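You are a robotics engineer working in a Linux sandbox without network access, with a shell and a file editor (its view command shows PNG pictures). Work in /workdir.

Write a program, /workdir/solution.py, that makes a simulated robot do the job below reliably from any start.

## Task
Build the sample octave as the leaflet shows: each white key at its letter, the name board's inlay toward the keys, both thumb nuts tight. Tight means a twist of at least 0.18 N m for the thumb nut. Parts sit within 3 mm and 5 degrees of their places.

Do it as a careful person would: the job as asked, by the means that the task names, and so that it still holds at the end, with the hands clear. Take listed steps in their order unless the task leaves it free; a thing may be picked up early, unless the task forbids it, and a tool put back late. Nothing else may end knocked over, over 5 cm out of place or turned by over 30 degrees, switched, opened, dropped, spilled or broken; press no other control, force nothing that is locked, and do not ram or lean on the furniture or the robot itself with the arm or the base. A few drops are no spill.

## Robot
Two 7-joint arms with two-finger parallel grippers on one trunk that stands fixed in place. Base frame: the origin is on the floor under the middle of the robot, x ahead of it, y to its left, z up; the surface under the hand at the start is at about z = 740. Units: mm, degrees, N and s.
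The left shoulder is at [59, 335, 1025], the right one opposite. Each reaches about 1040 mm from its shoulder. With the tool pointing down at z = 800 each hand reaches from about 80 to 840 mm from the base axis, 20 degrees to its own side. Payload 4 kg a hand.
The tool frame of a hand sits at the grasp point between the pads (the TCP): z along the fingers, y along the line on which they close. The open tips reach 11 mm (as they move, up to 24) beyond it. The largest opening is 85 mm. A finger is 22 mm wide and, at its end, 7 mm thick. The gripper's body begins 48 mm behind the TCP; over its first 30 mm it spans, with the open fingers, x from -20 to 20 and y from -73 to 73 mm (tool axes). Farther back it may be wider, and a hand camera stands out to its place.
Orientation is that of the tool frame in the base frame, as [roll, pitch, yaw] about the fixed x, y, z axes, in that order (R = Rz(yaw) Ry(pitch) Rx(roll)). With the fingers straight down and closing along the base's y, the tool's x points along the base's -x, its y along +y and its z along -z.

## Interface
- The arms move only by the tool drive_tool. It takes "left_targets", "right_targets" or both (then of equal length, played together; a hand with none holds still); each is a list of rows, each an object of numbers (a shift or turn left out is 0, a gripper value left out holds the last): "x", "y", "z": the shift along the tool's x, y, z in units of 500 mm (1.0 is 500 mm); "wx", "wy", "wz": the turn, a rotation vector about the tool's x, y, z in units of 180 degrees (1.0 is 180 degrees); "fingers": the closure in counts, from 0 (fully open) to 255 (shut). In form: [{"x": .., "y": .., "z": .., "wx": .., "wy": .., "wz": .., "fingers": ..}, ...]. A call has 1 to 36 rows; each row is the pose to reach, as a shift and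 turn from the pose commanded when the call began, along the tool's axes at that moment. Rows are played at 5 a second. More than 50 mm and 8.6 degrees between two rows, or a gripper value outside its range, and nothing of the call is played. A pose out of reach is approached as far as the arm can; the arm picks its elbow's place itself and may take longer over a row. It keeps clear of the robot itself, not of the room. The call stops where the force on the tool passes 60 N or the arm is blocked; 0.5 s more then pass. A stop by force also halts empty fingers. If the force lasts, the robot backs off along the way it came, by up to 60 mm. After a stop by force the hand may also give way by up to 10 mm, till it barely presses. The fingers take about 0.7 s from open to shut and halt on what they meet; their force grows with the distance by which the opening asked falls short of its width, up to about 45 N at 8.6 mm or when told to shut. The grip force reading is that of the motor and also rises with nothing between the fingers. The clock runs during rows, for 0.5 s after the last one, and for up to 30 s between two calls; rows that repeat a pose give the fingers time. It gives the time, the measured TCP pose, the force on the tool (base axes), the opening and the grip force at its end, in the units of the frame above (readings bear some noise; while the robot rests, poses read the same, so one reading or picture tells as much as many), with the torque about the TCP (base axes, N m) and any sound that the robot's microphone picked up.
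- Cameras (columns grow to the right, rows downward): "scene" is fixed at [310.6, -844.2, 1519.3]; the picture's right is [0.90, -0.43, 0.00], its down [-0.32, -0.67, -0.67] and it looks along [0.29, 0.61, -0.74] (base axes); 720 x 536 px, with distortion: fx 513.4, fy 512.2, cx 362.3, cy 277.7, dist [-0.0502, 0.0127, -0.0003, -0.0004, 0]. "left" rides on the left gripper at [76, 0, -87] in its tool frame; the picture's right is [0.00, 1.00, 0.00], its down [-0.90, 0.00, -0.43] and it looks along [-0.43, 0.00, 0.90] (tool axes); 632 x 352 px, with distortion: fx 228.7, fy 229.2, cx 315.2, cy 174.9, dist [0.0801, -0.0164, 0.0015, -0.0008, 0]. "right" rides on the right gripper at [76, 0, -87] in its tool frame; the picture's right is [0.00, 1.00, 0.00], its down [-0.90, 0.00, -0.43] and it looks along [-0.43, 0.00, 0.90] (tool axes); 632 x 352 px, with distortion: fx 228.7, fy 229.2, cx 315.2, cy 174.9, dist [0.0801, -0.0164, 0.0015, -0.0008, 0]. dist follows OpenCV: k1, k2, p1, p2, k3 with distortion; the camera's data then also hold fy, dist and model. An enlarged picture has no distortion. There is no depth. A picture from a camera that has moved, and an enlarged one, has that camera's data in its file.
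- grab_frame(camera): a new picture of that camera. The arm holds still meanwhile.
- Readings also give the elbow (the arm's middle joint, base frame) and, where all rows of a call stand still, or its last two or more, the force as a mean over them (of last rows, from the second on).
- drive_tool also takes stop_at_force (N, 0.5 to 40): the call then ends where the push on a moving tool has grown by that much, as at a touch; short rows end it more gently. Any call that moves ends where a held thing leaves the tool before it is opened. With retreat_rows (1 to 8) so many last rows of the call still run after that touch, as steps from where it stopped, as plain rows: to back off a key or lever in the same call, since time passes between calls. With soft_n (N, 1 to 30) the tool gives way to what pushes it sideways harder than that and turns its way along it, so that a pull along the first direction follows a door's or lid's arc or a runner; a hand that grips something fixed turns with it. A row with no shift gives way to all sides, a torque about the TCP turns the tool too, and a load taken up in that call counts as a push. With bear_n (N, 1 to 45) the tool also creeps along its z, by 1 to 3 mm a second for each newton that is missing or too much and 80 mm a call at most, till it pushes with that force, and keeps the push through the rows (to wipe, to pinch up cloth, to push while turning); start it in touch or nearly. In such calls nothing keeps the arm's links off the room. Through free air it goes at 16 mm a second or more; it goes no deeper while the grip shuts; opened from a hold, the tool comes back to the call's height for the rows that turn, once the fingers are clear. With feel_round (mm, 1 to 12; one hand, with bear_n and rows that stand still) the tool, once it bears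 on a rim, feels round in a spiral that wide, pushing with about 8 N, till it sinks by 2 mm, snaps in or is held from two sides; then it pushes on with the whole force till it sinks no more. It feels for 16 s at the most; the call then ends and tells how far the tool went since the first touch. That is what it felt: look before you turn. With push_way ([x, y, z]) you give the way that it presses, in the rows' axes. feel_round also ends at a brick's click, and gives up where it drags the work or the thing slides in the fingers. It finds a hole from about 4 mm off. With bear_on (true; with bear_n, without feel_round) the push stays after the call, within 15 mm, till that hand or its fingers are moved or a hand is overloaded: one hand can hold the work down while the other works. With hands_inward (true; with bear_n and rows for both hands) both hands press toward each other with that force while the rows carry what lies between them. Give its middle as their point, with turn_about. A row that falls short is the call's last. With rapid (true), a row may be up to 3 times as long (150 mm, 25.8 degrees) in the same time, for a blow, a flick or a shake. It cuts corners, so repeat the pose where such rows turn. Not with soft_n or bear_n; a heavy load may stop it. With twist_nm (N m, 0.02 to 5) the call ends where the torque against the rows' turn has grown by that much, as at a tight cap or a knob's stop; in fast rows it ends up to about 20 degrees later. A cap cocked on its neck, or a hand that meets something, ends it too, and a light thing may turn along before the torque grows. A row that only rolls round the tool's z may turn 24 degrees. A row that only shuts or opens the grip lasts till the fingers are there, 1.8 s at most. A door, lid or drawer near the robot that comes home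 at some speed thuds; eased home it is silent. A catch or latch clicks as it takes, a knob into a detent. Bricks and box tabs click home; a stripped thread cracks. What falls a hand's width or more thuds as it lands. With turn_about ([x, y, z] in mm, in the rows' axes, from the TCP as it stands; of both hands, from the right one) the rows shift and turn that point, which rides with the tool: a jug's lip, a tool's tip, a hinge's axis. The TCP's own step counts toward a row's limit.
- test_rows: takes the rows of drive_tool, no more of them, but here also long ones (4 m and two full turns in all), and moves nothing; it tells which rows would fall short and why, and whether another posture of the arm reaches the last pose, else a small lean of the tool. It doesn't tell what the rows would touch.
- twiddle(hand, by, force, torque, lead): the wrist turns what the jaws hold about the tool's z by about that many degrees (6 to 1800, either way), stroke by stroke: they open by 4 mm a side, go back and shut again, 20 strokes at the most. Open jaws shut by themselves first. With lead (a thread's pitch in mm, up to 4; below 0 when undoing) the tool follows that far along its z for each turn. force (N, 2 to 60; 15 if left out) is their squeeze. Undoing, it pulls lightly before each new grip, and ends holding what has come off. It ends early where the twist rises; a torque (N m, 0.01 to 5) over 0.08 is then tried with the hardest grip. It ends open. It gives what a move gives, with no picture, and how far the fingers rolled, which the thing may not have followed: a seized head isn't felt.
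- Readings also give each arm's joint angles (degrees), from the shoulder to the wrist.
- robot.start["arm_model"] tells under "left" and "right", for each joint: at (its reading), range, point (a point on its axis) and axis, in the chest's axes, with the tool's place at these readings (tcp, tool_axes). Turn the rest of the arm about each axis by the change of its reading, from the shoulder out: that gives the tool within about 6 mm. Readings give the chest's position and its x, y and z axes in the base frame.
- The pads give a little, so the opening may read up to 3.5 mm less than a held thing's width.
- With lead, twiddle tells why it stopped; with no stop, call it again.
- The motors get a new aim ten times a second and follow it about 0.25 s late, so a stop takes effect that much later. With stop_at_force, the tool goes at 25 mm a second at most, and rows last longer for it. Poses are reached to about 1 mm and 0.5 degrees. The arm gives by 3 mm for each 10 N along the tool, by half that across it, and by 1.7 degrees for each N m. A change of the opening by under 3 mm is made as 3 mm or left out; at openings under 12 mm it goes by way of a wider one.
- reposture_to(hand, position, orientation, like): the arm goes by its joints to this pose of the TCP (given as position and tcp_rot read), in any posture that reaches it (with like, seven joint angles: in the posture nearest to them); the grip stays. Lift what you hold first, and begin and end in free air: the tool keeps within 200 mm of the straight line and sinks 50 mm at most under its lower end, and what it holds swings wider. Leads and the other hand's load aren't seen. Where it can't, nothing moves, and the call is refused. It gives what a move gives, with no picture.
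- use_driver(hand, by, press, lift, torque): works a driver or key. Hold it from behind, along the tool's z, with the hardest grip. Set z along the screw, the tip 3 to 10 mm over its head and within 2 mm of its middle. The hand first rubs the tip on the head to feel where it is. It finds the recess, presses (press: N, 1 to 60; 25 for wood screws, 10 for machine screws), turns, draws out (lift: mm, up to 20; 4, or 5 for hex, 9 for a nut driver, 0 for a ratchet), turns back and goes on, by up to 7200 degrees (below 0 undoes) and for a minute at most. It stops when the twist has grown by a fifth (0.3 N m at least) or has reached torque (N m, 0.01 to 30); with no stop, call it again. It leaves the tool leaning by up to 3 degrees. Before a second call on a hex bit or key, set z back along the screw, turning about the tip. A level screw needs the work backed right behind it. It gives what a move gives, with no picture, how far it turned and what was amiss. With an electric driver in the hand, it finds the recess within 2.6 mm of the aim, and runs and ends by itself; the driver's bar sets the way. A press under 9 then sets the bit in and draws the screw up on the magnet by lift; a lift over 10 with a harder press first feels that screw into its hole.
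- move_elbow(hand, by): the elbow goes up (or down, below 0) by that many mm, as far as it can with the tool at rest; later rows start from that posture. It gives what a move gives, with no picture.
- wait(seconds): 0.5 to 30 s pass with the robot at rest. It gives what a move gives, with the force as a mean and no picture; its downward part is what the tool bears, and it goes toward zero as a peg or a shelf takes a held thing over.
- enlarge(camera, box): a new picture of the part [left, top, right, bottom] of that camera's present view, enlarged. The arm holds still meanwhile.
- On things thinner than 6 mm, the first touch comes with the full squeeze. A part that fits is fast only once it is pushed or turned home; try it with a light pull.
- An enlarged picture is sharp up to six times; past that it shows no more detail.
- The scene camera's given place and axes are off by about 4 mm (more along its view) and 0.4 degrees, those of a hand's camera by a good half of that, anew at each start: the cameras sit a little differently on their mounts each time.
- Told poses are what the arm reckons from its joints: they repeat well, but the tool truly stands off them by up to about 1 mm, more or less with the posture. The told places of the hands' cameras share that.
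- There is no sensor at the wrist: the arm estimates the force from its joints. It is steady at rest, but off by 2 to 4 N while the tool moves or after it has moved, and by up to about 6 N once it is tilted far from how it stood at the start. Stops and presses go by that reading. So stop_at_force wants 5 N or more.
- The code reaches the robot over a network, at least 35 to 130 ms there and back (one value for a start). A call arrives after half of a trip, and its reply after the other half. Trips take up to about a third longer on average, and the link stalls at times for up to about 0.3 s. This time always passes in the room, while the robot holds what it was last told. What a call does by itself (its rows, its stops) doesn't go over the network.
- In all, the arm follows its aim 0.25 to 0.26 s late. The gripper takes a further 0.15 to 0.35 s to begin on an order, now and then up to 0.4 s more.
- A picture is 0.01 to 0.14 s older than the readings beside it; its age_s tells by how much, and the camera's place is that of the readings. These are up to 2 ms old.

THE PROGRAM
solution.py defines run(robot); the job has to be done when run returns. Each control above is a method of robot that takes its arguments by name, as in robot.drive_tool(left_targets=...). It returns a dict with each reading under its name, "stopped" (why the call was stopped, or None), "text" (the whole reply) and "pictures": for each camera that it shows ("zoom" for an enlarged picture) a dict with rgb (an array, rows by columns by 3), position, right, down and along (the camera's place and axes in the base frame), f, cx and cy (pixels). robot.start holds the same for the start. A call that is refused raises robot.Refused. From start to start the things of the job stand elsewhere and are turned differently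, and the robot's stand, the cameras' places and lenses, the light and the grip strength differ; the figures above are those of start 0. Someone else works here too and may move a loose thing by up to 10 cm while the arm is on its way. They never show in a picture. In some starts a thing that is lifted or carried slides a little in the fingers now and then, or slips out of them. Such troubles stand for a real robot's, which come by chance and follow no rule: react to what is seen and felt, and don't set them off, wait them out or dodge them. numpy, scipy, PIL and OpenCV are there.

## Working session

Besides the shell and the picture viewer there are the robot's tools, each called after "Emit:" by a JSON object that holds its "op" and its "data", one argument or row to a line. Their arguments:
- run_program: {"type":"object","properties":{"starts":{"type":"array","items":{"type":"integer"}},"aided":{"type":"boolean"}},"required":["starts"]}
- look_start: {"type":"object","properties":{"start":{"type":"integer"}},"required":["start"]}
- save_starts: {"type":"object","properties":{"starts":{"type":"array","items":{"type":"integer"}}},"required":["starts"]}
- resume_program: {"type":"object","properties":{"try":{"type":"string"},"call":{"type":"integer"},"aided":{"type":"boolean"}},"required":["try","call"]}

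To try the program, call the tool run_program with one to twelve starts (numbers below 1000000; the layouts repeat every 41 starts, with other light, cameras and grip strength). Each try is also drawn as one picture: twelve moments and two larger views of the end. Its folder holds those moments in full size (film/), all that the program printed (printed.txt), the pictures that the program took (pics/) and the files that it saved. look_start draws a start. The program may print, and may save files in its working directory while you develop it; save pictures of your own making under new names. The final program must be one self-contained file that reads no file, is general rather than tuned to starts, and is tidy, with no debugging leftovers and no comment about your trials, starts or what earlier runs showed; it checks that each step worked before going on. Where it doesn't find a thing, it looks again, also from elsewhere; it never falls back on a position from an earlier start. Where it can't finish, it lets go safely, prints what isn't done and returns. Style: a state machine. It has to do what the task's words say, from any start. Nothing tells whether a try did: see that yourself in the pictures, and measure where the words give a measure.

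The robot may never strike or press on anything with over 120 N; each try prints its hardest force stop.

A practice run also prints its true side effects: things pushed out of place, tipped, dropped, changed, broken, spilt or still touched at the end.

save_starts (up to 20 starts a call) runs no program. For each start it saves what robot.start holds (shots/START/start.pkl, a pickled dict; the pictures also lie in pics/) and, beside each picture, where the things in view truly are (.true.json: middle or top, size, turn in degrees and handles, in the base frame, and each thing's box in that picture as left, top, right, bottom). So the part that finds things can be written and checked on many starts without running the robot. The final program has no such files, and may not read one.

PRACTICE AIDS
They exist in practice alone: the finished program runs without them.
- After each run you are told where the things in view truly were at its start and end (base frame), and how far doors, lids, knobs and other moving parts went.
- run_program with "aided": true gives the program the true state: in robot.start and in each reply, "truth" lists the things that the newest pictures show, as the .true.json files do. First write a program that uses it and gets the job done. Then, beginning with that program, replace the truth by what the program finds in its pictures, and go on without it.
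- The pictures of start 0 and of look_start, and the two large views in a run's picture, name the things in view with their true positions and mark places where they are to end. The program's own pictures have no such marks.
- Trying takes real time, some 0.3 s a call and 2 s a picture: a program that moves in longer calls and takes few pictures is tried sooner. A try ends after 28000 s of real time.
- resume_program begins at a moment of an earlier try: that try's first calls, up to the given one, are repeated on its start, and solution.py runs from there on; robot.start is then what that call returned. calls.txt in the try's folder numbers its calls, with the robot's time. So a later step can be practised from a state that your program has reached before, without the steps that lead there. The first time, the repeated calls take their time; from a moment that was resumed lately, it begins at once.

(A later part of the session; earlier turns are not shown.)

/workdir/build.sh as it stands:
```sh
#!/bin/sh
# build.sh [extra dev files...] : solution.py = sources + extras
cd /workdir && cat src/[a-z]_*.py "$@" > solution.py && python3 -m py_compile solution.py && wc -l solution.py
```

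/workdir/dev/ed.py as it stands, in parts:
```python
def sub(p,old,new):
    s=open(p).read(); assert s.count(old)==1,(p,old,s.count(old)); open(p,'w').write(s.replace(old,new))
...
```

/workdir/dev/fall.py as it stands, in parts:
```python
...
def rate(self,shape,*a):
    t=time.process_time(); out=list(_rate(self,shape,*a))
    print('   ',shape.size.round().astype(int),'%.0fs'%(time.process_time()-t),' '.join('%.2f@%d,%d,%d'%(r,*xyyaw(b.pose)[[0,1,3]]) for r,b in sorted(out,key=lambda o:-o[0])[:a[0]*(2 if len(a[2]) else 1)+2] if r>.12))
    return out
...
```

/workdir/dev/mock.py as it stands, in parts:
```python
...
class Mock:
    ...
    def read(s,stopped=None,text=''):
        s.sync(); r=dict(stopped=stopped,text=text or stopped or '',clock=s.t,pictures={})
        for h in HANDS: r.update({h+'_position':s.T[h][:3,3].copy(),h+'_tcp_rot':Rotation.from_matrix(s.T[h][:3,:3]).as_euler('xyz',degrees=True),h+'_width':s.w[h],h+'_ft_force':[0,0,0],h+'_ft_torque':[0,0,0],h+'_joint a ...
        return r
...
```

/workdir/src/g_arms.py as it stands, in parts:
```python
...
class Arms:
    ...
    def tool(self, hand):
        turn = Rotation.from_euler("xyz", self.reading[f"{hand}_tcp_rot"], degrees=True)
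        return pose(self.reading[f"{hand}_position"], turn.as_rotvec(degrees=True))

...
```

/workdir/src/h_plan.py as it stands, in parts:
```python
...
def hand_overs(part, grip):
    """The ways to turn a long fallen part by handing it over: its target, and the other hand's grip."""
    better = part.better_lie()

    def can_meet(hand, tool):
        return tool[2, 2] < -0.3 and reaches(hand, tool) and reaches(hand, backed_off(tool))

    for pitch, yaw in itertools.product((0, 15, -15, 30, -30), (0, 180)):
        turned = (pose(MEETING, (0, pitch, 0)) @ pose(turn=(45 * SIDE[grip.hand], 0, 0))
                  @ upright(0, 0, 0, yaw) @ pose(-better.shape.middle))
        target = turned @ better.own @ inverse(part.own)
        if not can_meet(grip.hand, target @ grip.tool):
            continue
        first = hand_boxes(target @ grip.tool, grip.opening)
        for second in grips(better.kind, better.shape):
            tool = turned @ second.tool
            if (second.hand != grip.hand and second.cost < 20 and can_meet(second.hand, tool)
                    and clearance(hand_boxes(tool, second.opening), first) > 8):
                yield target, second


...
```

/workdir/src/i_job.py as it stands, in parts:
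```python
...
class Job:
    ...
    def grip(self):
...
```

```bash
cd /workdir; cat src/e_chart.py; cat dev/zdev.py dev/rate.py dev/ed.py dev/brief.sh
```

```text
# ----------------------------------------------------------------------------------- finding

ON_TABLE = (5, 5, 0.01, 0.001, 0.001, 2)
LEAST_RATING = 0.2
LEAFLET_LEAN = 20


def tint(colours):
    """Colours as two hues and a brightness, on scales that suit the changes of the light."""
    red, green, blue = np.moveaxis(np.log(np.asarray(colours, np.float32) + 12), -1, 0)
    return np.stack([(red - green) / 0.085, (blue - green) / 0.13, (red + green + blue) / 0.8], -1)


def paint_shares(view):
    """For each paint, how likely each pixel is to show it, from 0 to 255."""
    samples = [(paint, COLOURS[paint]) for paint in ("table", "white", "wood", "black", "brass", "brown", "felt")]
    samples += [("table", (60, 80, 65)), ("black", (18, 20, 18)), ("black", (24, 37, 30)),
                ("black", (40, 38, 26)), ("black", (85, 85, 88)), ("black", (140, 140, 148)),
                ("brass", (255, 240, 120)), ("brass", (150, 105, 25)), ("brown", (65, 42, 32)),
                ("hole", (85, 76, 50)), ("red", (190, 45, 55))]
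    tints = tint(view.image / view.camera.gain)
    likely = {}
    for paint, colour in samples:
        likely[paint] = np.maximum(likely.get(paint, 0), np.exp(-0.5 * ((tints - tint(colour)) ** 2).sum(-1)))
    total = sum(likely.values()) + 0.01
    return {paint: np.uint8(255 * value / total) for paint, value in likely.items()}


def colour_gain(views):
    """The cast of a camera, from the green of the table in its views."""
    pixels = np.vstack([view.image[::4, ::4].reshape(-1, 3) for view in views])
    green = pixels[(pixels[:, 1] > 1.08 * pixels[:, [0, 2]].max(1)) & (pixels[:, 1] > 40)]
    return np.median(green, 0) / COLOURS["table"] if len(green) > 500 else np.ones(3)


@lru_cache(maxsize=None)
def stencil(shape):
    """Points on either side of a shape and points on its top, each as (paint, height, offset)."""
    offsets = np.random.default_rng(0).uniform(-shape.size / 2 - 8, shape.size / 2 + 8, (4000, 3))
    spots = (shape.middle + offsets) * (1, 1, 0)
    eye = np.array([0, 0, 1e5])
    distance, paint, _ = shape.cast(eye, unit(spots - eye))
    outside = np.maximum(shape.low[:, :2] - spots[:, None, :2], spots[:, None, :2] - shape.high[:, :2]).max(2)
    beside, rim = abs(outside.min(1) - 5.5) < 2.5, 24 * (shape.high[outside.argmin(1), 2] // 24)
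    groups = [[("table", rim[k], offsets[k, :2]) for k in np.flatnonzero(beside & half)[:100]]
              for half in (offsets[:, 1] > 0, offsets[:, 1] < 0)]
    for index in np.unique(paint[paint > 0]):
        on = np.flatnonzero(paint == index)
        if len(on) > 0.06 * np.count_nonzero(paint):
            groups.append([(PAINTS[index], 8 * round((eye[2] - distance[k]) / 8), offsets[k, :2]) for k in on[:200]])
    return groups


class Chart:
    """The table seen from above, pieced together from views, in square cells."""

    CELL = 2.0
    CORNER = np.array([0.0, -1100.0])
    SIZE = (650, 1100)

    def __init__(self, views):
        self.views, self.shares, self.weights, self.layers = views, [], [], {}
        for view in views:
            rows, columns = view.image.shape[:2]
            pixels = np.stack(np.meshgrid(np.arange(2, columns, 4.0), np.arange(2, rows, 4.0)), -1)
            rays = view.rays(pixels.reshape(-1, 2))
            weight = np.maximum(-rays[:, 2], 0) ** 10 * (view.cast([], rays)[1] > 0)
            self.weights.append(cv2.erode(np.float32(weight).reshape(pixels.shape[:2]), np.ones((5, 5))))
            self.shares.append(paint_shares(view))
        self.taken = np.zeros(self.SIZE, np.uint8)

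    @classmethod
    def cells(cls, points):
        return np.clip(np.rint((points - cls.CORNER) / cls.CELL).astype(int), 0, np.array(cls.SIZE) - 1)

    def layer(self, paint, height):
        """How surely each cell shows that paint at that height; the table counts if any view shows it."""
        if (paint, height) not in self.layers:
            best, total, weights = np.zeros((3, *self.SIZE), np.float32)
            plane = np.array([[0, self.CELL, self.CORNER[0]], [self.CELL, 0, self.CORNER[1]],
                              [0, 0, TABLE + height], [0, 0, 1]])
            for view, shares, weight in zip(self.views, self.shares, self.weights):
                lens = np.array([[view.focal, 0, view.centre[0]], [0, view.focal, view.centre[1]], [0, 0, 1]])
                shown, weight = (cv2.warpPerspective(image, lens @ inverse(view.pose)[:3] @ plane, self.SIZE[::-1],
                                                     flags=cv2.INTER_LINEAR | cv2.WARP_INVERSE_MAP)
                                 for image in (shares[paint], cv2.resize(weight, view.image.shape[1::-1])))
                np.maximum(best, shown * (weight > 1e-4), out=best)
                total += shown * weight
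                weights += weight
            self.layers[paint, height] = (best if paint == "table" else total / (weights + 1e-6)) / 255
        return self.layers[paint, height]

    def take(self, body):
        """Marks the cells under a known body, so that nothing else is found there."""
        for solid in body.shape.solids:
            corners = self.cells(moved(body.pose, np.vstack([solid.lower, solid.upper]))[:, :2])
            cv2.fillConvexPoly(self.taken, cv2.convexHull(np.int32(corners[:, ::-1])), 1)

    def scores(self, shape, spots, yaw, count):
        """How well the shape, turned by yaw, fits with its middle at each spot, by `count` points a group."""
        axes, start = upright(0, 0, 0, yaw)[:2, :2], self.cells(spots) @ (self.SIZE[1], 1)
        bare, free, means = self.layer("table", 0).ravel(), 1 - self.taken.ravel(), []
        for group in stencil(shape):
            total = 0
            for paint, height, point in group[:count]:
                cell = start + np.rint(axes @ point / self.CELL).astype(int) @ (self.SIZE[1], 1)
                value = self.layer(paint, height).take(cell, mode="clip")
                vacant, table = free.take(cell, mode="clip"), bare.take(cell, mode="clip")
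                if paint == "table":
                    value = np.maximum(np.maximum(0.85 * value, table), 0.6 * (1 - vacant))
                else:
                    value = (0.2 + 0.8 * value) * (1 - table) * vacant
                total = total + value
            means.append(total / len(group[:count]))
        means = [np.sqrt(means[0] * means[1]), *means[2:]]
        return np.prod(means, 0) ** (1 / len(means))

    def candidates(self, shape, count):
        """The best few places for an upright shape, as (score, pose), no two on the same spot."""
        size = shape.size
        stride = int(np.clip(size[1] / 12, 2, 4))
        paint, height, _ = min((point for group in stencil(shape)[2:] for point in group),
                               key=lambda point: np.linalg.norm(point[2]))
        likely = cv2.dilate(self.layer(paint, height), np.ones((2 * stride - 1,) * 2)) * (1 - self.taken)
        spots = np.argwhere(likely[::stride, ::stride] > 0.25) * stride * self.CELL + self.CORNER
        if not len(spots):
            return []
        step = 360 if shape.is_round else 360 / max(round(size[0] / 2), 36)
        yaws = np.arange(0, 360, step)
        rough = np.array([self.scores(shape, spots, yaw, 16) for yaw in yaws])
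        best, found = rough.max(0), []
        while len(found) < count and best.max() > 0.2:
            spot, yaw = spots[best.argmax()], yaws[rough[:, best.argmax()].argmax()]
            axes = upright(0, 0, 0, yaw)[:2, :2]
            around = np.mgrid[-size[0] / 8 - 2:size[0] / 8 + 3:2, -4:5:2].reshape(2, -1).T @ axes.T + spot
            turns = yaw + np.array([0, -0.5, 0.5, -1, 1]) * min(step, 4)
            fine = np.array([self.scores(shape, around, turn, 200) for turn in turns])
            turn, place = np.unravel_index(fine.argmax(), fine.shape)
            cell = self.cells(around[place]) * self.CELL + self.CORNER
            found.append((float(fine.max()), upright(*cell, TABLE, turns[turn]) @ pose(-shape.middle * (1, 1, 0))))
            best[(abs((spots - spot) @ axes) < size[:2] / 2 + (0, 6)).all(1)] = 0
        return sorted(found, key=lambda item: -item[0])

    def rate(self, shape, count, scene, earlier, either_way):
        """Bodies of this shape on the table, each with a rating of how well it shows.

        The `earlier` places of such bodies are tried as well as those that the chart suggests.
        """
        again = [(self.scores(shape, moved(place, shape.middle)[None, :2], yaw_of(place), 200)[0], place)
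                 for place in earlier]
        for score, place in self.candidates(shape, count + 3) + again:
            trials = [Body(shape, place @ upright(0, 0, 0, yaw)) for yaw in (0, 180)[:1 + either_way]]
            shown = [settle(body, self.views, scene, 12) for body in trials]
            if max(shown) < 0.6 and score > 0.45:
                shown = [settle(body, self.views, scene, 40) for body in trials]
            yield score * max(shown), trials[int(np.argmax(shown))]

    def find(self, shape, count, scene, earlier=(), either_way=False, fallen=()):
        """Up to `count` bodies of this shape or of one of its `fallen` shapes, the best shown first."""
        rated = list(self.rate(shape, count, scene, earlier, either_way))
        for other in fallen:
            rated += self.rate(other, 0, scene, (), True)
        found = []
        for rating, body in sorted(rated, key=lambda item: -item[0]):
            if rating > LEAST_RATING and len(found) < count and all(
                    clearance(body.boxes(), other.boxes()) > -3 for other in found):
                found.append(body)
                self.take(body)
        return found

    def room(self):
        """The cells of the table that bear nothing but known bodies and lie well off its edges."""
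        known = cv2.dilate(self.taken, np.ones((13, 13), np.uint8))
        clear = cv2.medianBlur(np.uint8(self.layer("table", 0) > 0.5) | known, 5)
        return cv2.erode(clear, np.ones((13, 13), np.uint8))

    def leaflets(self):
        """A tall box for each large white sheet that stands on the table."""
        white = (self.layer("white", 0) > 0.3) & (self.layer("table", 0) < 0.5)
        white = cv2.morphologyEx(np.uint8(white) & (1 - self.taken), cv2.MORPH_CLOSE, np.ones((5, 5)))
        count, labels = cv2.connectedComponents(cv2.morphologyEx(white, cv2.MORPH_OPEN, np.ones((7, 7))))
        found = []
        for cells in (np.argwhere(labels == label) for label in range(1, count)):
            if len(cells) > 1500:
                (x, y), size, yaw = cv2.minAreaRect(np.float32(cells * self.CELL + self.CORNER))
                length, width = np.maximum(np.array(size) / 2 - LEAFLET_LEAN, 1)
                found.append(Body(Shape([box(-length, length, -width, width, 0, 300, "unknown")]),
                                  upright(x, y, TABLE, yaw)))
        return found


def settle(body, views, scene, extent):
    """Fits a body that stands on the table within `extent` of its pose; returns how well it shows."""
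    sweep(body, views, scene, {0: (extent, 2), 1: (min(extent, 6), 2), 5: (2, 1) if extent < 20 else (9, 1.5)})
    return fit([body], views, scene, ON_TABLE)


ROUND_BACK = [(2, 4), (-0.8, 4.1), (-3, 2.8), (-3.8, 0), (-3, -2.8), (-0.8, -4.1), (2, -4)]
STROKES = {
    "A": [[(-3.8, -4.6), (0, 4.3), (3.8, -4.6)], [(-2.5, -1.9), (2.5, -1.9)]],
    "B": [[(-3.4, 0.2), (1.5, 0.2), (3.3, 2.2), (1.8, 4.2), (-3.4, 4.2), (-3.4, -4.2), (2, -4.2),
           (3.7, -2), (1.5, 0.2)]],
    "C": [[(3.6, 2.4), *ROUND_BACK, (3.6, -2.4)]],
    "D": [[(-3.4, 4.2), (1, 4.1), (3.1, 2.5), (3.7, 0), (3.1, -2.5), (1, -4.1), (-3.4, -4.2), (-3.4, 4.2)]],
    "E": [[(3.8, 4.5), (-3.3, 4.5), (-3.3, -4.5), (3.8, -4.5)], [(-3.3, 0), (3.4, 0)]],
    "F": [[(3.8, 5), (-3.2, 5), (-3.2, -5.4)], [(-3.2, -0.3), (3.6, -0.3)]],
    "G": [[(3.4, 2.6), *ROUND_BACK, (3.7, -2.8), (3.7, -0.4), (0.6, -0.4)]],
}


def patches(body, views, middle, half_length, half_width):
    """The colours of a level patch on a body, four samples a mm, from the two best views."""
    x, y = np.meshgrid(np.arange(half_length, -half_length, -0.25),
                       np.arange(half_width, -half_width, -0.25), indexing="ij")
    points, centre = moved(body.pose, np.dstack([x, y, 0 * x]) + middle), moved(body.pose, middle)
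    clear = [view for view in views if view.shows(view.project(centre), 12)
             and view.cast([], unit(centre - view.pose[:3, 3])[None])[1][0] > 0]
    clear.sort(key=lambda view: np.linalg.norm(view.pose[:2, 3] - centre[:2]))
    return [view.colours(view.project(points)) for view in clear[:2]]


def groove_side(block, views):
    """Above 0 if the block's groove opens to its y: there its top is broken, opposite it is smooth."""
    votes = 0.0
    for patch in patches(block, views, (70, 0, 87.6), 12, 16):
        level = np.log(patch.mean(2) + 20)
        steps = abs(level[6:] - level[:-6])
        votes += np.log((steps[:, :20].mean() + 0.01) / (steps[:, -20:].mean() + 0.01))
    return votes


def felt_side(body, views):
    """Above 0 if a part that lies on its side has its strip of red felt on the side of its y."""
    votes = 0.0
    for patch in patches(body, views, (0, 0, body.shape.size[2] / 2), 70, body.shape.size[1] / 2 + 6):
        redness = np.median(np.log((patch[..., 0] + 10) / (patch[..., 1] + 10)), 0)
        votes += redness[:48].max() - redness[-48:].max()
    return votes


def inlay_side(board, views, scene):
    """Above 0 if the inlay is on the side of the board's y: there it outshines the wood beside it."""
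    votes = 0.0
    for view in views:
        slant = unit(moved(inverse(board.pose), view.pose[:3, 3]))[1]
        pixels = view.project(moved(board.pose, [(x, 3.8 * np.sign(slant), 25) for x in (-24, 0, 24)]))
        if view.shows(pixels).all() and np.isin(view.cast(scene, view.rays(pixels))[1], (BROWN, BRASS)).all():
            left, middle, right = np.log(view.colours(pixels[None])[0, :, 1] + 10)
            votes += slant * np.clip((middle - max(left, right)) / 0.2 - 1, -1, 1)
    return votes


def letter_scores(key, views):
    """How much the letter on a white key, and the side that its head stands out to, suit each name."""
    letters, heads = patches(key, views, (57, 0, 24.2), 11, 6), patches(key, views, (-152, 0, 25.7), 15, 22)
    scores = np.zeros(len(LETTERS))
    for index, letter in enumerate(LETTERS):
        glyph = np.ones((56, 38), np.float32)
        cv2.polylines(glyph, [np.int32(np.array(line) * (4, -4) + (19, 28)) for line in STROKES[letter]], False, 0, 6)
        glyph = cv2.GaussianBlur(glyph, (0, 0), 2.5)
        scores[index] += max((cv2.matchTemplate(patch.mean(2), glyph, cv2.TM_CCOEFF_NORMED).max()
                              for patch in letters), default=0)
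        head = abs(np.arange(22, -22, -0.25) - head_offset(letter)) < 11.2
        scores[index] += max((np.corrcoef(patch.mean((0, 2)), head)[0, 1] for patch in heads), default=0)
    return scores


# ---- development hooks
import pickle as _pk, time as _tm
np.set_printoptions(precision=2,suppress=True,linewidth=170)
_LOG=open('log.txt','w'); _J=[None]; _N=[0]; _CALLS=[0]
_print=print
def log(*a): _print(*a,file=_LOG,flush=True)
def _x(T): return np.r_[T[:3,3],turn_of(T)]
_call=Arms.call
def _call2(self,control,**kw):
    before={h:self.tool(h) for h in HANDS}
    r=_call(self,control,**kw); _CALLS[0]+=1
    for h in HANDS:
        if h+'_targets' in kw:
            w=kw[h+'_targets'][-1]; T=before[h]@pose([500*w.get(k,0) for k in 'xyz'],[180*w.get(k,0) for k in('wx','wy','wz')])
            e=(self.tool(h)-T)[:3,3]; a=turn_of(inverse(T)@self.tool(h))
            if not r.get('stopped') and (np.linalg.norm(e)>3 or np.linalg.norm(a)>1.2): log('   off',_CALLS[0],h,len(kw[h+'_targets']),e,a,'F',r[h+'_ft_force'],'J',r[h+'_joint angles'] if np.linalg.norm(e)>3 else '')
    if 'held thing' in (r.get('stopped') or ''): t=_J[0].transfer; log('   SLIP',t.part.name,'at',(self.tool(t.grip.hand)-t.part.pose@t.grip.tool)[:3,3])
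    if control!='enlarge' and (r.get('stopped') or control=='twiddle' or 'sound' in r['text'].lower()):
        log('   call',_CALLS[0],control,' / '.join(l[:330 if control=='twiddle' else 90] for l in r['text'].split('\n') if any(k in l.lower() for k in('sound','rolled','strokes','stopped'))))
    return r
Arms.call=_call2
_look=Arms.look
def _look2(self,hand,window=WHOLE_VIEW):
    v=_look(self,hand,window); _N[0]+=1; v.name=f'v{_N[0]:03d}'
    p={k:x for k,x in self.reading['pictures']['zoom'].items() if k!='rgb'}
    cv2.imwrite(v.name+'.png',self.reading['pictures']['zoom']['rgb'][:,:,::-1])
    j=_J[0]; b=j.bench
    _pk.dump(dict(pic=p,hand=hand,tool=self.tool(hand),opening=self.opening(hand),mount=v.camera.mount,gain=v.camera.gain,state=_dump(j)),open(v.name+'.pkl','wb'))
    return v
Arms.look=_look2
def _dump(j):
    b=j.bench; t=j.transfer
    return dict(frame=b.frame.pose,loose={p.name:p.pose for p in b.to_do},turns={p.name:p.turn for p in b.to_do},built=[(p.name,s) for p,s in b.built],stand=None if b.stand is None else b.stand.pose,
      leaflets=[(l.shape.high[0],l.pose) for l in b.leaflets],hold=j.hold,likeness=None if j.likeness is None else j.likeness.__dict__,target=j.target,
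      in_doubt=j.in_doubt,transfer=None if t is None else (t.part.name,tuple(t.grip),*t[2:6],t.onward and (tuple(t.onward.grip),t.onward.target)),cams={h:(c.mount,c.gain) for h,c in j.arms.cameras.items()})
_fit=fit
def fit(bodies,views,scene,slack,*a,**k):
    p=bodies[0].pose; q=_fit(bodies,views,scene,slack,*a,**k)
    if len(views)==1: log('   fit',views[0].name,len(bodies[0].shape.solids),'q %.2f'%q,_x(inverse(p)@bodies[0].pose))
    return q
_find=Likeness.find
def _find2(self,view):
    h,q=_find(self,view); D=inverse(self.pinch)@self.hold@inverse(h)@self.pinch
    log('   like',view.name,len(self.points),'q %.2f'%q,'slid',_x(D)[[0,2,4]]); return h,q
Likeness.find=_find2
_feel=Arms.feel
def _feel2(self,hand,target,force):
    a=self.tool(hand); r=_feel(self,hand,target,force)
    log('   feel from',(a-target)[:3,3],turn_of(inverse(target)@a),'to',(self.tool(hand)-target)[:3,3],turn_of(inverse(target)@self.tool(hand)),'F',np.array(self.reading[hand+'_ft_force']),'w',self.opening(hand))
    return r
Arms.feel=_feel2
def _wrap(name):
    f=getattr(Job,name)
    def g(self):
        _J[0]=self; t0=_tm.process_time()
        log(f"{name} call {_CALLS[0]} t={self.arms.reading['clock']:.0f} pic {_N[0]}")
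        if name in('choose','aim','approach','carry','lift','recover','check','screw','lower','thread','hand_over','survey'): _pk.dump(_dump(self),open(f'st{_CALLS[0]:04d}_{name}.pkl','wb'))
        try: r=f(self)
        except Trouble as e: log('  TROUBLE',e); raise
        t=self.transfer
        if name=='choose' and r is State.APPROACH:
            log('==',t.part.name,t.grip.hand,'at',_x(t.part.pose)[[0,1,5]],'grip',t.grip.tool[:3,3],'z',t.grip.tool[:3,2],'flip',t.grip.tool[0,0]<0,'cost %.1f'%t.grip.cost,'to',_x(t.target)[[0,1,5]],'seat' if t.seat is not None else 'table',t.release,'cpu %.1f'%(_tm.process_time()-t0),*(['turn',t.part.turn,t.onward.grip.hand,t.onward.grip.tool[:3,3],t.onward.grip.tool[:3,2],'to',_x(t.onward.target)[[0,1,5]]] if t.onward else []))
        if name=='survey':
            log('  mounts',[_x(c.mount) for c in self.arms.cameras.values()],'rss',__import__('resource').getrusage(0).ru_maxrss//1000,'cpu %.1f'%(_tm.process_time()-t0))
            log('  '+' '.join(f"{p.name}:{'-' if p.pose is None else _x(p.pose)[[0,1,5]].round().astype(int)}{'/%d'%p.turn if p.turn else ''}" for p in [self.bench.frame]+self.bench.to_do))
            if self.bench.room is not None: cv2.imwrite('room.png',self.bench.room*255)
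        if name=='check': log('   shown',t.part.name,_x(inverse(self.bench.frame.pose@t.seat)@t.part.pose))
        if name in('grip',): log('   hold',None if self.hold is None else _x(t.grip.tool@inverse(self.hold)),'w',self.arms.opening(t.grip.hand),'J',self.arms.reading[t.grip.hand+'_joint angles'])
        return r
    setattr(Job,name,g)
for _s in State:
    if _s is not State.DONE: _wrap(_s.name.lower())
def print(*a,**k):
    if 'file' not in k: _print(*a,file=_LOG,flush=True)
    if str(a[0]).startswith(('Not done','The octave')): _print(str(a)[:60])
def _restore(j,d,room):
    b=j.bench; b.frame.pose=d['frame']; parts={p.name:p for p in b.to_do}
    for n,T in d['loose'].items(): parts[n].pose=T
    for n,t in d.get('turns',{}).items(): parts[n].lay(t)
    for n,s in d['built']: parts[n].pose=d['frame']@s; b.build_on(parts[n],s)
    b.stand=None if d['stand'] is None else Body(stand_shape(),d['stand'])
    b.leaflets=[Body(Shape([box(-h[0],h[0],-h[1],h[1],0,h[2],'unknown')]),T) for h,T in d['leaflets']]
    b.room=room
    j.hold,j.target=d['hold'],d['target']; j.surveys=1
    if d.get('likeness'): j.likeness=Likeness.__new__(Likeness); j.likeness.__dict__.update(d['likeness'])
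    if d['transfer']:
        n,g,*r=d['transfer']; o=r[4] if len(r)>4 else None; j.transfer=Transfer(parts.get(n,b.frame),Grip(*g),*r[:4],o and Transfer(parts[n],Grip(*o[0]),o[1])); j.in_doubt=d.get('in_doubt',False)
    for h,(m,g) in d['cams'].items(): j.arms.cameras[h].mount,j.arms.cameras[h].gain=m,g
if 'RESUME' in globals():
    def run(robot):
        import os
        j=Job(robot); path=RESUME; d=_pk.load(open(path,'rb'))
        _restore(j,d,cv2.imread(os.path.dirname(path)+'/room.png',0)//255); cv2.imwrite('room.png',j.bench.room*255)
        _CALLS[0]=int(os.path.basename(path)[2:6]); _N[0]=500
        j.arms.call('wait',seconds=0.5)
        j.run(State[os.path.basename(path)[7:-4].upper()])
"""ratings of one kind in a recorded survey, all else taken as the run found it: rate.py run:k:name"""
exec(open('/workdir/dev/fall.py').read().split("if __name__")[0])
import re
Chart.rate=rate
for a in sys.argv[1:]:
    run,k,name=a.split(':'); d=glob.glob(f'/workdir/runs/{run}*')[0]
    ms=re.findall(r'^survey call (\d+) t=\d+ pic (\d+)',open(d+'/log.txt').read(),re.M); c,n0=map(int,ms[int(k)])
    vs=views_of(run,n0); f=min(x for x in glob.glob(d+'/st*.pkl') if int(os.path.basename(x)[2:6])>c); b=bench_of(pickle.load(open(f,'rb'))); b.room=1
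    mine=[p for p in b.to_do if name in p.name]; was=[None if p.pose is None else (xyyaw(p.pose).round()[[0,1,3]].tolist(),p.turn) for p in mine]
    for p in mine: p.lay(0); p.pose=None
    b.stand=None if name=='board' else b.stand; b.leaflets=[]
    b.chart=Chart(vs); [b.chart.take(x) for x in b.bodies()]
    print(a,'was',was)
    (b.find_board if name=='board' else b.find_alike)(mine,[])
    print('  now',[None if p.pose is None else (xyyaw(p.pose).round()[[0,1,3]].tolist(),p.turn,round(felt_side(p,vs),2) if name=='board' else '') for p in mine],flush=True)
def sub(p,old,new):
    s=open(p).read(); assert s.count(old)==1,(p,old,s.count(old)); open(p,'w').write(s.replace(old,new))
def between(p,a,b,new):
    s=open(p).read(); i=s.index(a); j=s.index(b,i) if b else len(s); open(p,'w').write(s[:i]+new+s[j:])
G,P,V,C,B,A,L,J=('/workdir/src/'+n+'.py' for n in('b_geometry','c_parts','d_vision','e_chart','f_bench','g_arms','h_plan','i_job')); Z='/workdir/dev/zdev.py'
#!/bin/sh
awk '/^==/{printf "%s\n", substr($0,1,220)} /TROUBLE/{print "   " prev; print} /shown/{print} {prev=$0}' $1/log.txt | sed 's/  */ /g; s/\[ /[/g; s/ \]/]/g; s/\([0-9][0-9]\)\.[0-9]*/\1/g; s/\(\.[0-9]\)[0-9]/\1/g; s/ z \[0. 0. -1.\]//; s/ cpu.*//; s/ flip False//' | cut -c1-${2:-130}
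```

```bash
cd /workdir; cat dev/fall.py; python3 - <<'E'
exec(open('dev/ed.py').read())
sub('dev/rate.py',"f=min(x for x in glob.glob(d+'/st*.pkl') if int(os.path.basename(x)[2:6])>c);","fs=sorted(glob.glob(d+'/st*.pkl')); f=min((x for x in fs if int(os.path.basename(x)[2:6])>c),default=fs[-1]);")
E
./build.sh; ls runs | tail -30; (time python3 dev/rate.py 032_start89:1:board 032_start82:2:board 032_start82:0:board 032_start84:0:board) 2>&1 | cut -c1-200
```

```text
exec(open('/workdir/dev/kit.py').read())
def views_of(run,n0):
    vs=[load(run,n) for n in range(n0+1,n0+33)]; cams={}
    for v in vs: v.camera=cams.setdefault(v.d['hand'],v.camera)
    for c in cams.values(): c.gain=colour_gain([v for v in vs if v.camera is c])
    return vs
_rate=Chart.rate
def rate(self,shape,*a):
    t=time.process_time(); out=list(_rate(self,shape,*a))
    print('   ',shape.size.round().astype(int),'%.0fs'%(time.process_time()-t),' '.join('%.2f@%d,%d,%d'%(r,*xyyaw(b.pose)[[0,1,3]]) for r,b in sorted(out,key=lambda o:-o[0])[:a[0]*(2 if len(a[2]) else 1)+2] if r>.12))
    return out
if __name__=='__main__':
  if os.environ.get('V'): Chart.rate=rate
  for a in sys.argv[1:]:
    run,n0=a.split(':'); vs=views_of(run,int(n0)); b=bench_of(vs[0].d['state']); b.room=1; t=time.process_time()
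    b.find_frame(vs); b.find_parts()
    print(a,'%.0fs'%(time.process_time()-t),' '.join(f"{p.name}:{'-' if p.pose is None else xyyaw(p.pose)[[0,1,3]].round().astype(int)}{'/%d'%p.turn if p.turn else ''}" for p in b.to_do if p.pose is None or p.turn or p.kind not in(NATURAL,SHARP)),'stand',None if b.stand is None else xyyaw(b.stand.pose).round(),flush=True)
    pickle.dump(dict(loose={p.name:p.pose for p in b.to_do},turns={p.name:p.turn for p in b.to_do},stand=None if b.stand is None else b.stand.pose,room=b.room),open(f'/tmp/fall_{run}.pkl','wb'))
1912 solution.py
024_start43
025_start43
026_start49
026_start51
026_start53
026_start55
026_start56
026_start58
026_start59
026_start60
027_start56
028_start56
029_start56
030_start82
030_start83
030_start84
030_start85
030_start86
030_start87
030_start88
030_start89
031_start88
032_start82
032_start84
032_start86
032_start89
032_start90
032_start91
032_start92
032_start93
032_start89:1:board was [([373.0, 582.0, -160.0], 90)]
    [181  36  52] 4s 
    [181   8  44] 4s 
    [181  44   8] 3s 0.72@372,582,-159 0.12@354,575,-159
    [181   8  44] 2s 
    [80 36 19] 2s 0.68@762,441,-161 0.50@762,441,-161
  now [([373.0, 582.0, -160.0], 90, np.float32(1.33))]
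032_start82:2:board was [([340.0, 0.0, 90.0], 0)]
    [181  36  52] 4s 
    [181   8  44] 3s 0.51@340,0,89 0.50@340,0,-90
    [181  44   8] 3s 
    [181   8  44] 2s 
    [80 36 19] 2s 0.72@790,386,16 0.52@790,386,-163 0.13@642,641,0
  now [([341.0, 0.0, 90.0], 0, np.float32(0.09))]
032_start82:0:board was [([791.0, 390.0, -164.0], 0)]
    [181  36  52] 4s 0.45@790,391,15
  now [([790.0, 392.0, -164.0], 0, np.float32(0.03))]
032_start84:0:board was [([765.0, 340.0, 180.0], 0)]
    [181  36  52] 4s 0.52@763,339,0
  now [([764.0, 339.0, -180.0], 0, np.float32(-0.02))]

real	0m49.990s
user	1m7.362s
sys	0m1.094s
```

```bash
cd /workdir; grep -c '^survey' runs/032_start9[02]/log.txt; (time python3 dev/rate.py 032_start90:0:board 032_start90:-1:board 032_start92:-1:board 032_start93:0:board 032_start91:0:board 032_start86:0:board 032_start89:0:board 032_start92:0:board) 2>&1 | cut -c1-200
```

```text
runs/032_start90/log.txt:5
runs/032_start92/log.txt:7
032_start90:0:board was [([855.0, 384.0, -162.0], 0)]
    [181  36  52] 4s 0.52@855,384,17
  now [([855.0, 385.0, -163.0], 0, np.float32(0.02))]
032_start90:-1:board was [([907.0, 348.0, 14.0], 90)]
    [181  36  52] 5s 
    [181   8  44] 4s 
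    [181  44   8] 5s 0.19@909,345,13
    [181   8  44] 1s 
    [80 36 19] 2s 0.51@854,384,18
  now [None]
032_start92:-1:board was [([804.0, 434.0, 177.0], 90)]
    [181  36  52] 3s 0.18@803,429,-3
    [181   8  44] 2s 0.29@805,435,176
    [181  44   8] 2s 
    [181   8  44] 2s 0.48@804,435,176
    [80 36 19] 2s 0.60@802,407,177 0.16@558,521,0
  now [([805.0, 436.0, 177.0], 180, np.float32(0.17))]
032_start93:0:board was [([780.0, 454.0, -179.0], 0)]
    [181  36  52] 3s 0.49@779,453,1 0.14@565,786,0
  now [([780.0, 454.0, -179.0], 0, np.float32(-0.0))]
032_start91:0:board was [([765.0, 291.0, -180.0], 0)]
    [181  36  52] 4s 0.51@764,291,0
  now [([764.0, 292.0, -180.0], 0, np.float32(-0.01))]
032_start86:0:board was [([773.0, 311.0, -170.0], 0)]
    [181  36  52] 4s 0.53@771,312,10
  now [([772.0, 312.0, -169.0], 0, np.float32(-0.01))]
032_start89:0:board was [([380.0, 560.0, -162.0], 0)]
    [181  36  52] 3s 0.51@761,439,18
  now [([761.0, 440.0, -162.0], 0, np.float32(0.04))]
032_start92:0:board was [([803.0, 408.0, 173.0], 0)]
    [181  36  52] 3s 0.48@803,408,-6
  now [([803.0, 409.0, 173.0], 0, np.float32(-0.11))]

real	1m13.210s
user	1m45.808s
sys	0m1.802s
```

```bash
cd /workdir; grep -n '^survey' runs/032_start90/log.txt; cat dev/show.py | head -40; cat dev/kit.py
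```

```text
5:survey call 6 t=18 pic 2
23:survey call 80 t=134 pic 37
52:survey call 149 t=237 pic 74
144:survey call 278 t=448 pic 126
175:survey call 355 t=581 pic 164
import sys
exec(open('/workdir/dev/kit.py').read())
cols=int(sys.argv[1]); sc=float(sys.argv[2]); ims=[]
for a in sys.argv[3:]:
    r,ns=a.split(':')
    for n in ns.split(','):
        if n.endswith('r'):
            v=load(r,int(n[:-1])); im=cv2.resize(v.rgb[:,:,::-1],None,fx=sc,fy=sc,interpolation=cv2.INTER_CUBIC); cv2.putText(im,v.name,(4,16),0,.6,(0,255,255),1); ims.append(im)
        else: ims.append(show(r,int(n),sc))
sheet(ims,cols)
"""offline helpers: loads the sources into this namespace"""
import sys,glob,pickle,json,time,os
for _f in sorted(glob.glob('/workdir/src/[a-z]_*.py')): exec(compile(open(_f).read(),_f,'exec'))
np.set_printoptions(precision=2,suppress=True,linewidth=170)
CAM_T=np.eye(4); CAM_T[:3,:3]=Rotation.from_matrix(np.array([[0,1,0],[-.902,0,-.431],[-.431,0,.902]]).T).as_matrix(); CAM_T[:3,3]=(76,0,-87)
def oldview(path,cams,opening=85):
    p=pickle.load(open(path,'rb'))
    if 'dist' in p:
        K=np.array([[p['f'],0,p['cx']],[0,p['fy'],p['cy']],[0,0,1]]); K2=K.copy(); K2[1,1]=p['f']
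        p['rgb']=cv2.undistort(p['rgb'],K,np.array(p['dist']),None,K2)
    v=View(p,cams[p['hand']],None); v.hand=Body(hand_shape(opening),v.told@inverse(CAM_T)); v.name=os.path.basename(path)[:-4]; v.rgb=p['rgb']
    return v
def draw(v,bodies,scene,sc=2,radius=2):
    im=cv2.resize(v.rgb[:,:,::-1],None,fx=sc,fy=sc,interpolation=cv2.INTER_CUBIC)
    for o in outlines(bodies,[v],scene):
        off,sure=o.match(radius)
        for u,a,s in zip(o.locate()[1],off,sure):
            c=(255,0,255) if s>.5 and abs(a)<1.3 else (255,255,0)
            cv2.circle(im,tuple(np.round(((u+.5)*sc-.5)*16).astype(int)),18,c,-1,cv2.LINE_AA,4)
    cv2.putText(im,v.name,(4,16),0,.6,(0,255,255),1)
    return im
def sheet(ims,cols,out='/tmp/m.png'):
    h=max(i.shape[0] for i in ims); w=max(i.shape[1] for i in ims); rows=-(-len(ims)//cols)
    M=np.zeros((rows*h,cols*w,3),np.uint8)
    for k,i in enumerate(ims): M[k//cols*h:k//cols*h+i.shape[0],k%cols*w:k%cols*w+i.shape[1]]=i
    cv2.imwrite(out,M)
def truth(s):
    out={}
    for f in glob.glob(f'/workdir/shots/{s}/pics/*.true.json'):
        d=json.load(open(f)); d=d if isinstance(d,list) else d.get('things',d)
        for t in d: out[json.dumps({k:v for k,v in t.items() if 'box' not in k})]=t
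    return list(out.values())
def xyyaw(T): return np.array([*T[:3,3],yaw_of(T)])
import inspect
def defaults(fn):
    d={k:p.default for k,p in inspect.signature(fn).parameters.items() if p.default is not inspect._empty}
    if fn.__name__ in('natural_shape','sharp_shape'):
        d={**{k:p.default for k,p in inspect.signature(key_stick).parameters.items() if p.default is not inspect._empty},**d}
    return d
def dimfit(items,views,scene,free,par,radii=(3,2,2,1.5),cams=(),jit=(.5,.5,.5,.05,.05,.05),slack=(3,3,.01,.001,.001,1),prior=2.):
    """items: (body, builder(par)->Shape); free: names in par. every view gets its own small pose error"""
    par=dict(par); x0=np.array([par[k] for k in free],float); nb,nv,nf=len(items),len(views),len(free)
    sig=np.concatenate([getattr(b,'slack',slack) for b,_ in items]+[jit]*nv+[(3,3,3,.3,.3,.3)]*len(cams)+[[prior]*nf]); st=1/sig**2; ch=np.zeros(len(st))
    for radius in radii:
        rows,offs,tr=[],[],[]
        for i,(b,mk) in enumerate(items):
            b.shape=mk(par); D=[]
            for k in free:
                for e in(1e-3,-1e-3):
                    s=mk({**par,k:par[k]+e}).stations
                    if s.shape==b.shape.stations.shape: break
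                D.append((s[:,0]-b.shape.stations[:,0])/e)
            for j,v in enumerate(views):
                o=Outline(b,v,scene)
                if len(o.index)<4: continue
                J=np.zeros((len(o.index),len(st))); S=o.slopes(b.pose); J[:,6*i:6*i+6]=S
                C=-o.slopes(v.pose); J[:,6*(nb+j):6*(nb+j)+6]=C
                if v.camera in cams: q=6*(nb+nv+cams.index(v.camera)); J[:,q:q+6]=C
                for q,d in enumerate(D): J[:,len(st)-nf+q]=(S[:,:3]*d[o.index]).sum(1)
                a,s=o.match(radius); rows.append(J);offs.append(a);tr.append(s)
        rows,offs,tr=np.vstack(rows),np.concatenate(offs),np.concatenate(tr); step=0*ch
        for sc in(radius,radius/2,radius/3,radius/3):
            w=tr/(1+((offs-rows@step)/sc)**2); H=rows.T@(w[:,None]*rows)+np.diag(st)
            step=np.linalg.solve(H,rows.T@(w*offs)-st*ch)
        ch+=step; m=step[:len(st)-nf].reshape(-1,2,3)
        for i,(b,_) in enumerate(items): b.pose=b.pose@pose(*m[i])
        for j,v in enumerate(views): v.told=v.told@pose(*m[nb+j])
        for j,c in enumerate(cams): c.mount=c.mount@pose(*m[nb+nv+j])
        for q,k in enumerate(free): par[k]+=step[len(st)-nf+q]
    for b,mk in items: b.shape=mk(par)
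    sd=np.sqrt(np.diag(np.linalg.inv(H)))[len(st)-nf:]*.5
    print('n',len(offs),'good',np.mean(tr*(abs(offs-rows@step)<1.3)).round(2),'med',np.median(abs(offs-rows@step)[tr>.5]).round(2))
    print('  '.join(f'{k}={par[k]:.2f}({s:.2f})' for k,s in zip(free,sd)))
    return par
def load(run,n):
    """a view of a dev run with the bench as it was known then"""
    run=glob.glob(f'/workdir/runs/{run}*')[0] if not run.startswith('/') else run
    d=pickle.load(open(f'{run}/v{n:03d}.pkl','rb')); p=d['pic']; p['rgb']=cv2.imread(f'{run}/v{n:03d}.png')[:,:,::-1].copy()
    c=Camera(); c.mount,c.gain=d['mount'],d['gain']
    if np.linalg.norm(c.mount[:3,3])<30: c.mount=inverse(d['tool'])@pose(p['position'],Rotation.from_matrix(np.transpose([p['right'],p['down'],p['along']])).as_rotvec(degrees=True))@c.mount
    v=View(p,c,Body(hand_shape(round(d['opening'])),d['tool'])); v.rgb=p['rgb']; v.name=f'{os.path.basename(run)}/{n}'; v.d=d
    return v
def bench_of(d):
    b=Bench(); b.frame.pose=d['frame']; b.parts=parts={p.name:p for p in b.to_do}
    for n,T in d['loose'].items(): parts[n].pose=T
    for n,t in d.get('turns',{}).items(): parts[n].lay(t)
    for n,s in d['built']: parts[n].pose=d['frame']@s; b.build_on(parts[n],s)
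    b.stand=None if d['stand'] is None else Body(stand_shape(),d['stand'])
    b.leaflets=[Body(Shape([box(-h[0],h[0],-h[1],h[1],0,h[2],'unknown')]),T) for h,T in d['leaflets']]
    return b
def show(run,n,sc=1.5):
    v=load(run,n); st=v.d['state']; b=bench_of(st)
    if st['hold'] is not None: b.parts[st['transfer'][0]].pose=v.tool@inverse(st['hold'])
    return draw(v,b.bodies(),b.bodies(),sc)
```

```bash
cd /workdir; python3 dev/show.py 2 1.0 032_start90:165r,167r,169r,171r,175r,177r
```

```text
(no output)
```

View /tmp/m.png

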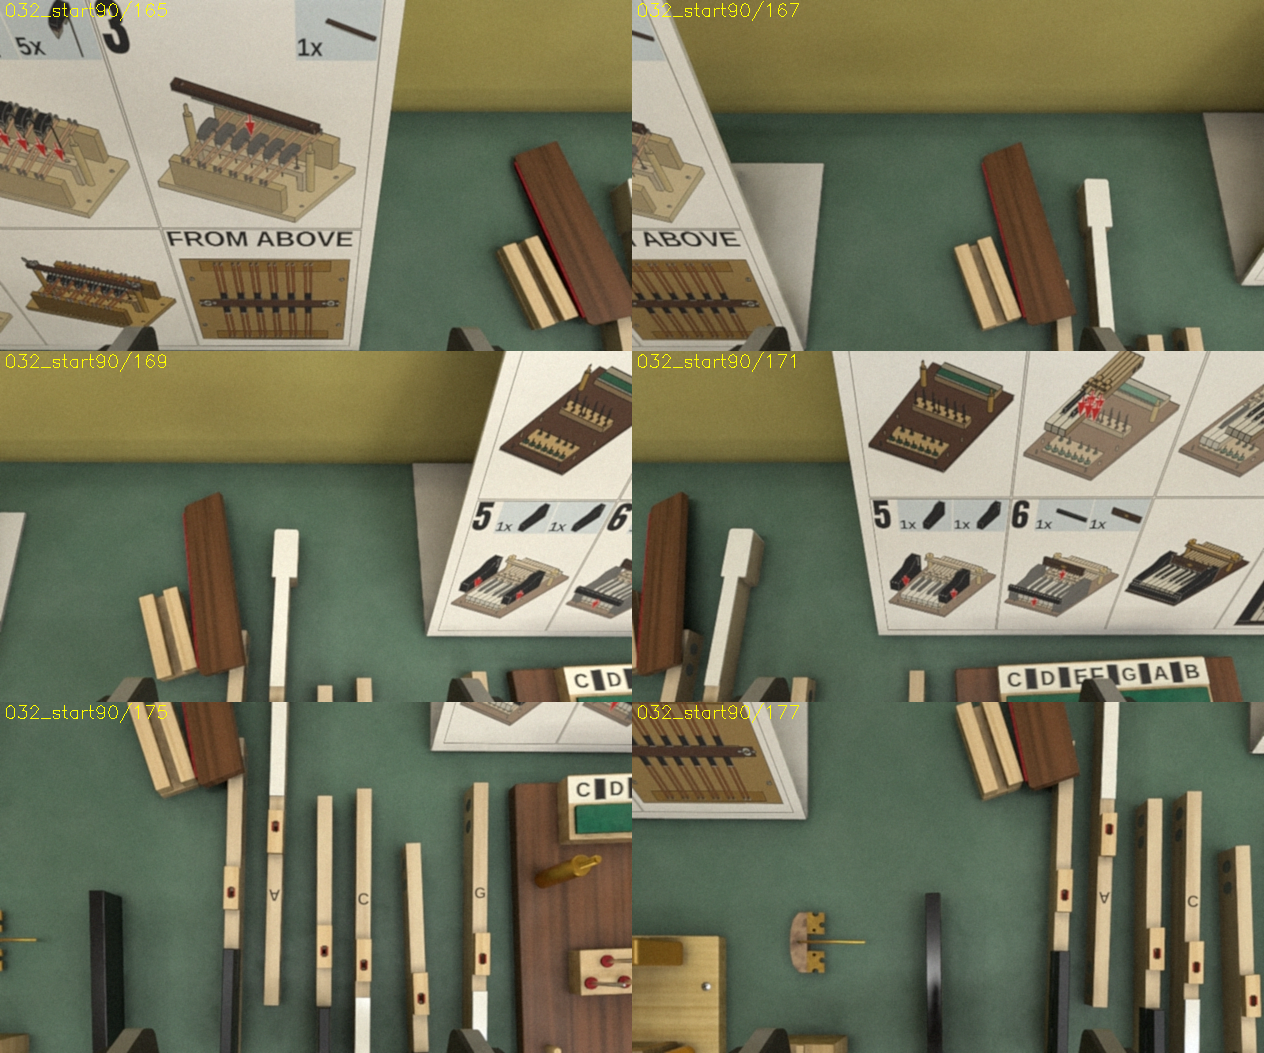

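```bash
cd /workdir; python3 - <<'E'
exec(open('dev/ed.py').read())
sub(L,"""        if not can_meet(grip.hand, target @ grip.tool):
            continue
""","""        if grip.tool[2, 2] > -0.9 or not can_meet(grip.hand, target @ grip.tool):
            continue
""")
sub(C,"LEAST_RATING = 0.2\n","LEAST_RATING = 0.24\n")
E
./build.sh; cat dev/right.py | head -30; (time python3 dev/right.py) 2>&1 | tail -30 | cut -c1-220
```

```text
1912 solution.py
"""planner check for fallen parts on recorded benches"""
exec(open('/workdir/dev/kit.py').read())
def desc(t):
    if t is None: return 'NONE'
    T=t.part.pose@t.grip.tool
    s=f"{t.part.name}/{t.part.turn} {t.grip.hand} spot {t.grip.tool[:3,3].round()} z {T[:3,2].round(2)} op {t.grip.opening:.0f} -> {'seat' if t.seat is not None else 'drawn' if t.drawn else xyyaw(t.target).round()}"
    if t.onward: o=t.onward; s+=f" | {o.grip.hand} spot {o.grip.tool[:3,3].round()} z {(o.target@o.grip.tool)[:3,2].round(2)} -> {xyyaw(o.target).round()}"
    return s
def chain(b,part,show=True):
    pl=Planner(b)
    for k in range(8):
        t0=time.process_time(); t=pl.next_transfer(part)
        if show: print('   ',desc(t),'%.1fs'%(time.process_time()-t0),flush=True)
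        if t is None: return None
        if t.seat is not None: return k
        if t.onward: t.part.lay(t.part.better_lie().turn); t.part.pose=t.onward.target
        else: t.part.pose=t.target
if __name__=='__main__':
  for a in sys.argv[1:]:
    f=pickle.load(open(f'/tmp/fall_{a}.pkl','rb')); st=pickle.load(open(glob.glob(f'/workdir/runs/{a}/st*_survey.pkl')[0],'rb')); st.update(f)
    for n in [n for n,t in f['turns'].items() if t]:
        b=bench_of(st); b.room=f['room']; print(a,n,xyyaw(b.parts[n].pose).round())
        chain(b,b.parts[n])

real	0m0.426s
user	0m0.572s
sys	0m0.036s
```

```bash
cd /workdir; ls /tmp/fall_*.pkl; (time python3 dev/right.py $(ls /tmp/fall_*.pkl | sed 's/.*fall_//; s/.pkl//')) 2>&1 | cut -c1-200 | head -80
```

```text
/tmp/fall_030_start82.pkl
/tmp/fall_030_start83.pkl
/tmp/fall_030_start84.pkl
/tmp/fall_030_start85.pkl
/tmp/fall_030_start86.pkl
/tmp/fall_030_start88.pkl
/tmp/fall_030_start89.pkl
030_start82 right thumb nut [ 764. -574.  740.   76.]
    right thumb nut/90 right spot [ 6. -0. 26.] z [ 0.01 -0.53 -0.85] op 85 -> drawn 0.1s
    right thumb nut/90 right spot [10.  0. 25.] z [ 0.02 -0.64 -0.77] op 41 -> [ 765. -574.  802.   91.] | right spot [-11.   0.  23.] z [-0.02  0.77 -0.64] -> [ 380. -560.  740.   91.] 0.1s
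    right thumb nut/0 right spot [ 0.  0. 27.] z [ 0.  0. -1.] op 41 -> seat 0.2s
030_start83 right thumb nut [ 275. -365.  740.    2.]
    right thumb nut/180 right spot [ 7. -5. 25.] z [-0.47  0.44 -0.77] op 41 -> [ 275. -365.  802.    2.] | right spot [-24.   2.  23.] z [ 0.03 -0.77 -0.64] -> [ 260. -360.  740.  -88.] 0.2s
    right thumb nut/90 right spot [10.  0. 25.] z [-0.02  0.64 -0.77] op 41 -> [ 260. -360.  802.  -88.] | right spot [-11.   0.  23.] z [-0.52 -0.56 -0.64] -> [ 260. -400.  740. -133.] 0.0s
    NONE 1.2s
030_start85 key slip [ 428.  398.  740. -115.]
    key slip/90 left spot [30.  0. 23.] z [-0. -0. -1.] op 48 -> [538.  -4. 946.   0.] | right spot [-30.   0.  50.] z [ 0.  0. -1.] -> [ 460. -120.  740.   90.] 0.3s
    key slip/0 right spot [30.  0. 50.] z [ 0.  0. -1.] op 27 -> seat 0.9s
030_start85 name board [580. 548. 740.   1.]
    name board/90 left spot [15.  0. 22.] z [ 0. -0. -1.] op 58 -> [540.  -3. 947.   0.] | right spot [-40.   0.  46.] z [ 0.  0. -1.] -> [460. -80. 740.  90.] 0.2s
    name board/0 right spot [15.  0. 46.] z [ 0.  0. -1.] op 22 -> seat 0.4s
030_start86 name board [ 770.  352.  740. -172.]
    name board/90 left spot [65.  0. 22.] z [ 0.  0. -1.] op 58 -> [539.  -3. 948.   0.] | right spot [15.  0. 46.] z [ 0.  0. -1.] -> [380.   0. 740. -90.] 0.2s
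    name board/0 right spot [15.  0. 46.] z [ 0.  0. -1.] op 22 -> seat 0.4s
030_start88 right thumb nut [ 838. -518.  740.  180.]
    right thumb nut/180 right spot [10. -7. 24.] z [ 0.52 -0.53 -0.67] op 41 -> [ 838. -518.  802.  180.] | right spot [-22.   2.  26.] z [ 0.    0.67 -0.74] -> [ 420. -520.  740.   90.] 0.2s
    right thumb nut/90 right spot [10.  0. 25.] z [-0.   -0.64 -0.77] op 41 -> [ 420. -520.  802.   90.] | right spot [-11.   0.  23.] z [ 0.    0.77 -0.64] -> [ 420. -520.  740.   90.] 0.1s
    NONE 1.4s
030_start88 name board [ 892.  425.  740. -159.]
    name board/90 left spot [-12.  -0.  24.] z [ 0.49  0.19 -0.85] op 58 -> [420. 560. 740.  91.] 0.6s
    name board/90 left spot [15.  0. 22.] z [ 0.  0. -1.] op 58 -> [540.  -3. 947.   0.] | right spot [-40.   0.  46.] z [ 0.  0. -1.] -> [380.   0. 740.  90.] 0.4s
    name board/0 right spot [15.  0. 46.] z [ 0.  0. -1.] op 22 -> seat 0.3s
030_start89 stop rail [ 279. -332.  740. -136.]
    stop rail/180 left spot [25.  0. 25.] z [-0.1  -0.1  -0.99] op 32 -> [540.  -5. 945.   0.] | right spot [-25.   0.  25.] z [-0.01  0.14 -0.99] -> [380.   0. 740.  96.] 0.3s
    stop rail/90 left spot [25.  0. 25.] z [ 0.  0. -1.] op 31 -> [537.  -7. 945.   0.] | right spot [-25.   0.  27.] z [ 0.  0. -1.] -> [380.   0. 740.  90.] 0.4s
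    stop rail/0 right spot [25.  0. 27.] z [ 0.    0.28 -0.96] op 32 -> seat 0.4s
030_start89 bass key block [357. 700. 740.  -7.]
    bass key block/-90 left spot [-22.   0.  19.] z [ 0. -0. -1.] op 76 -> [529.  -4. 931. 180.] | right spot [22.  0. 63.] z [ 0.    0.14 -0.99] -> [340.   0. 740. -90.] 0.2s
    bass key block/0 left spot [22.  0. 63.] z [ 0.  0. -1.] op 51 -> seat 0.5s
030_start89 name board [ 376.  582.  740. -163.]
    name board/90 left spot [15.  0. 22.] z [-0. -0. -1.] op 58 -> [539.  -3. 948.   0.] | right spot [-40.   0.  46.] z [ 0.  0. -1.] -> [380.   0. 740.  90.] 0.2s
    name board/0 right spot [15.  0. 46.] z [ 0.  0. -1.] op 22 -> seat 0.4s

real	0m11.133s
user	0m11.225s
sys	0m0.081s
```

```bash
cd /workdir; ./build.sh dev/zdev.py; rm -rf /tmp/src_033; cp -r src /tmp/src_033; df -h /workdir | tail -1; free -g | head -2
```

```text
2010 solution.py
/dev/vda        252G  7.3G   74G   9% /
               total        used        free      shared  buff/cache   available
Mem:               3           0           3           0           0           3
```

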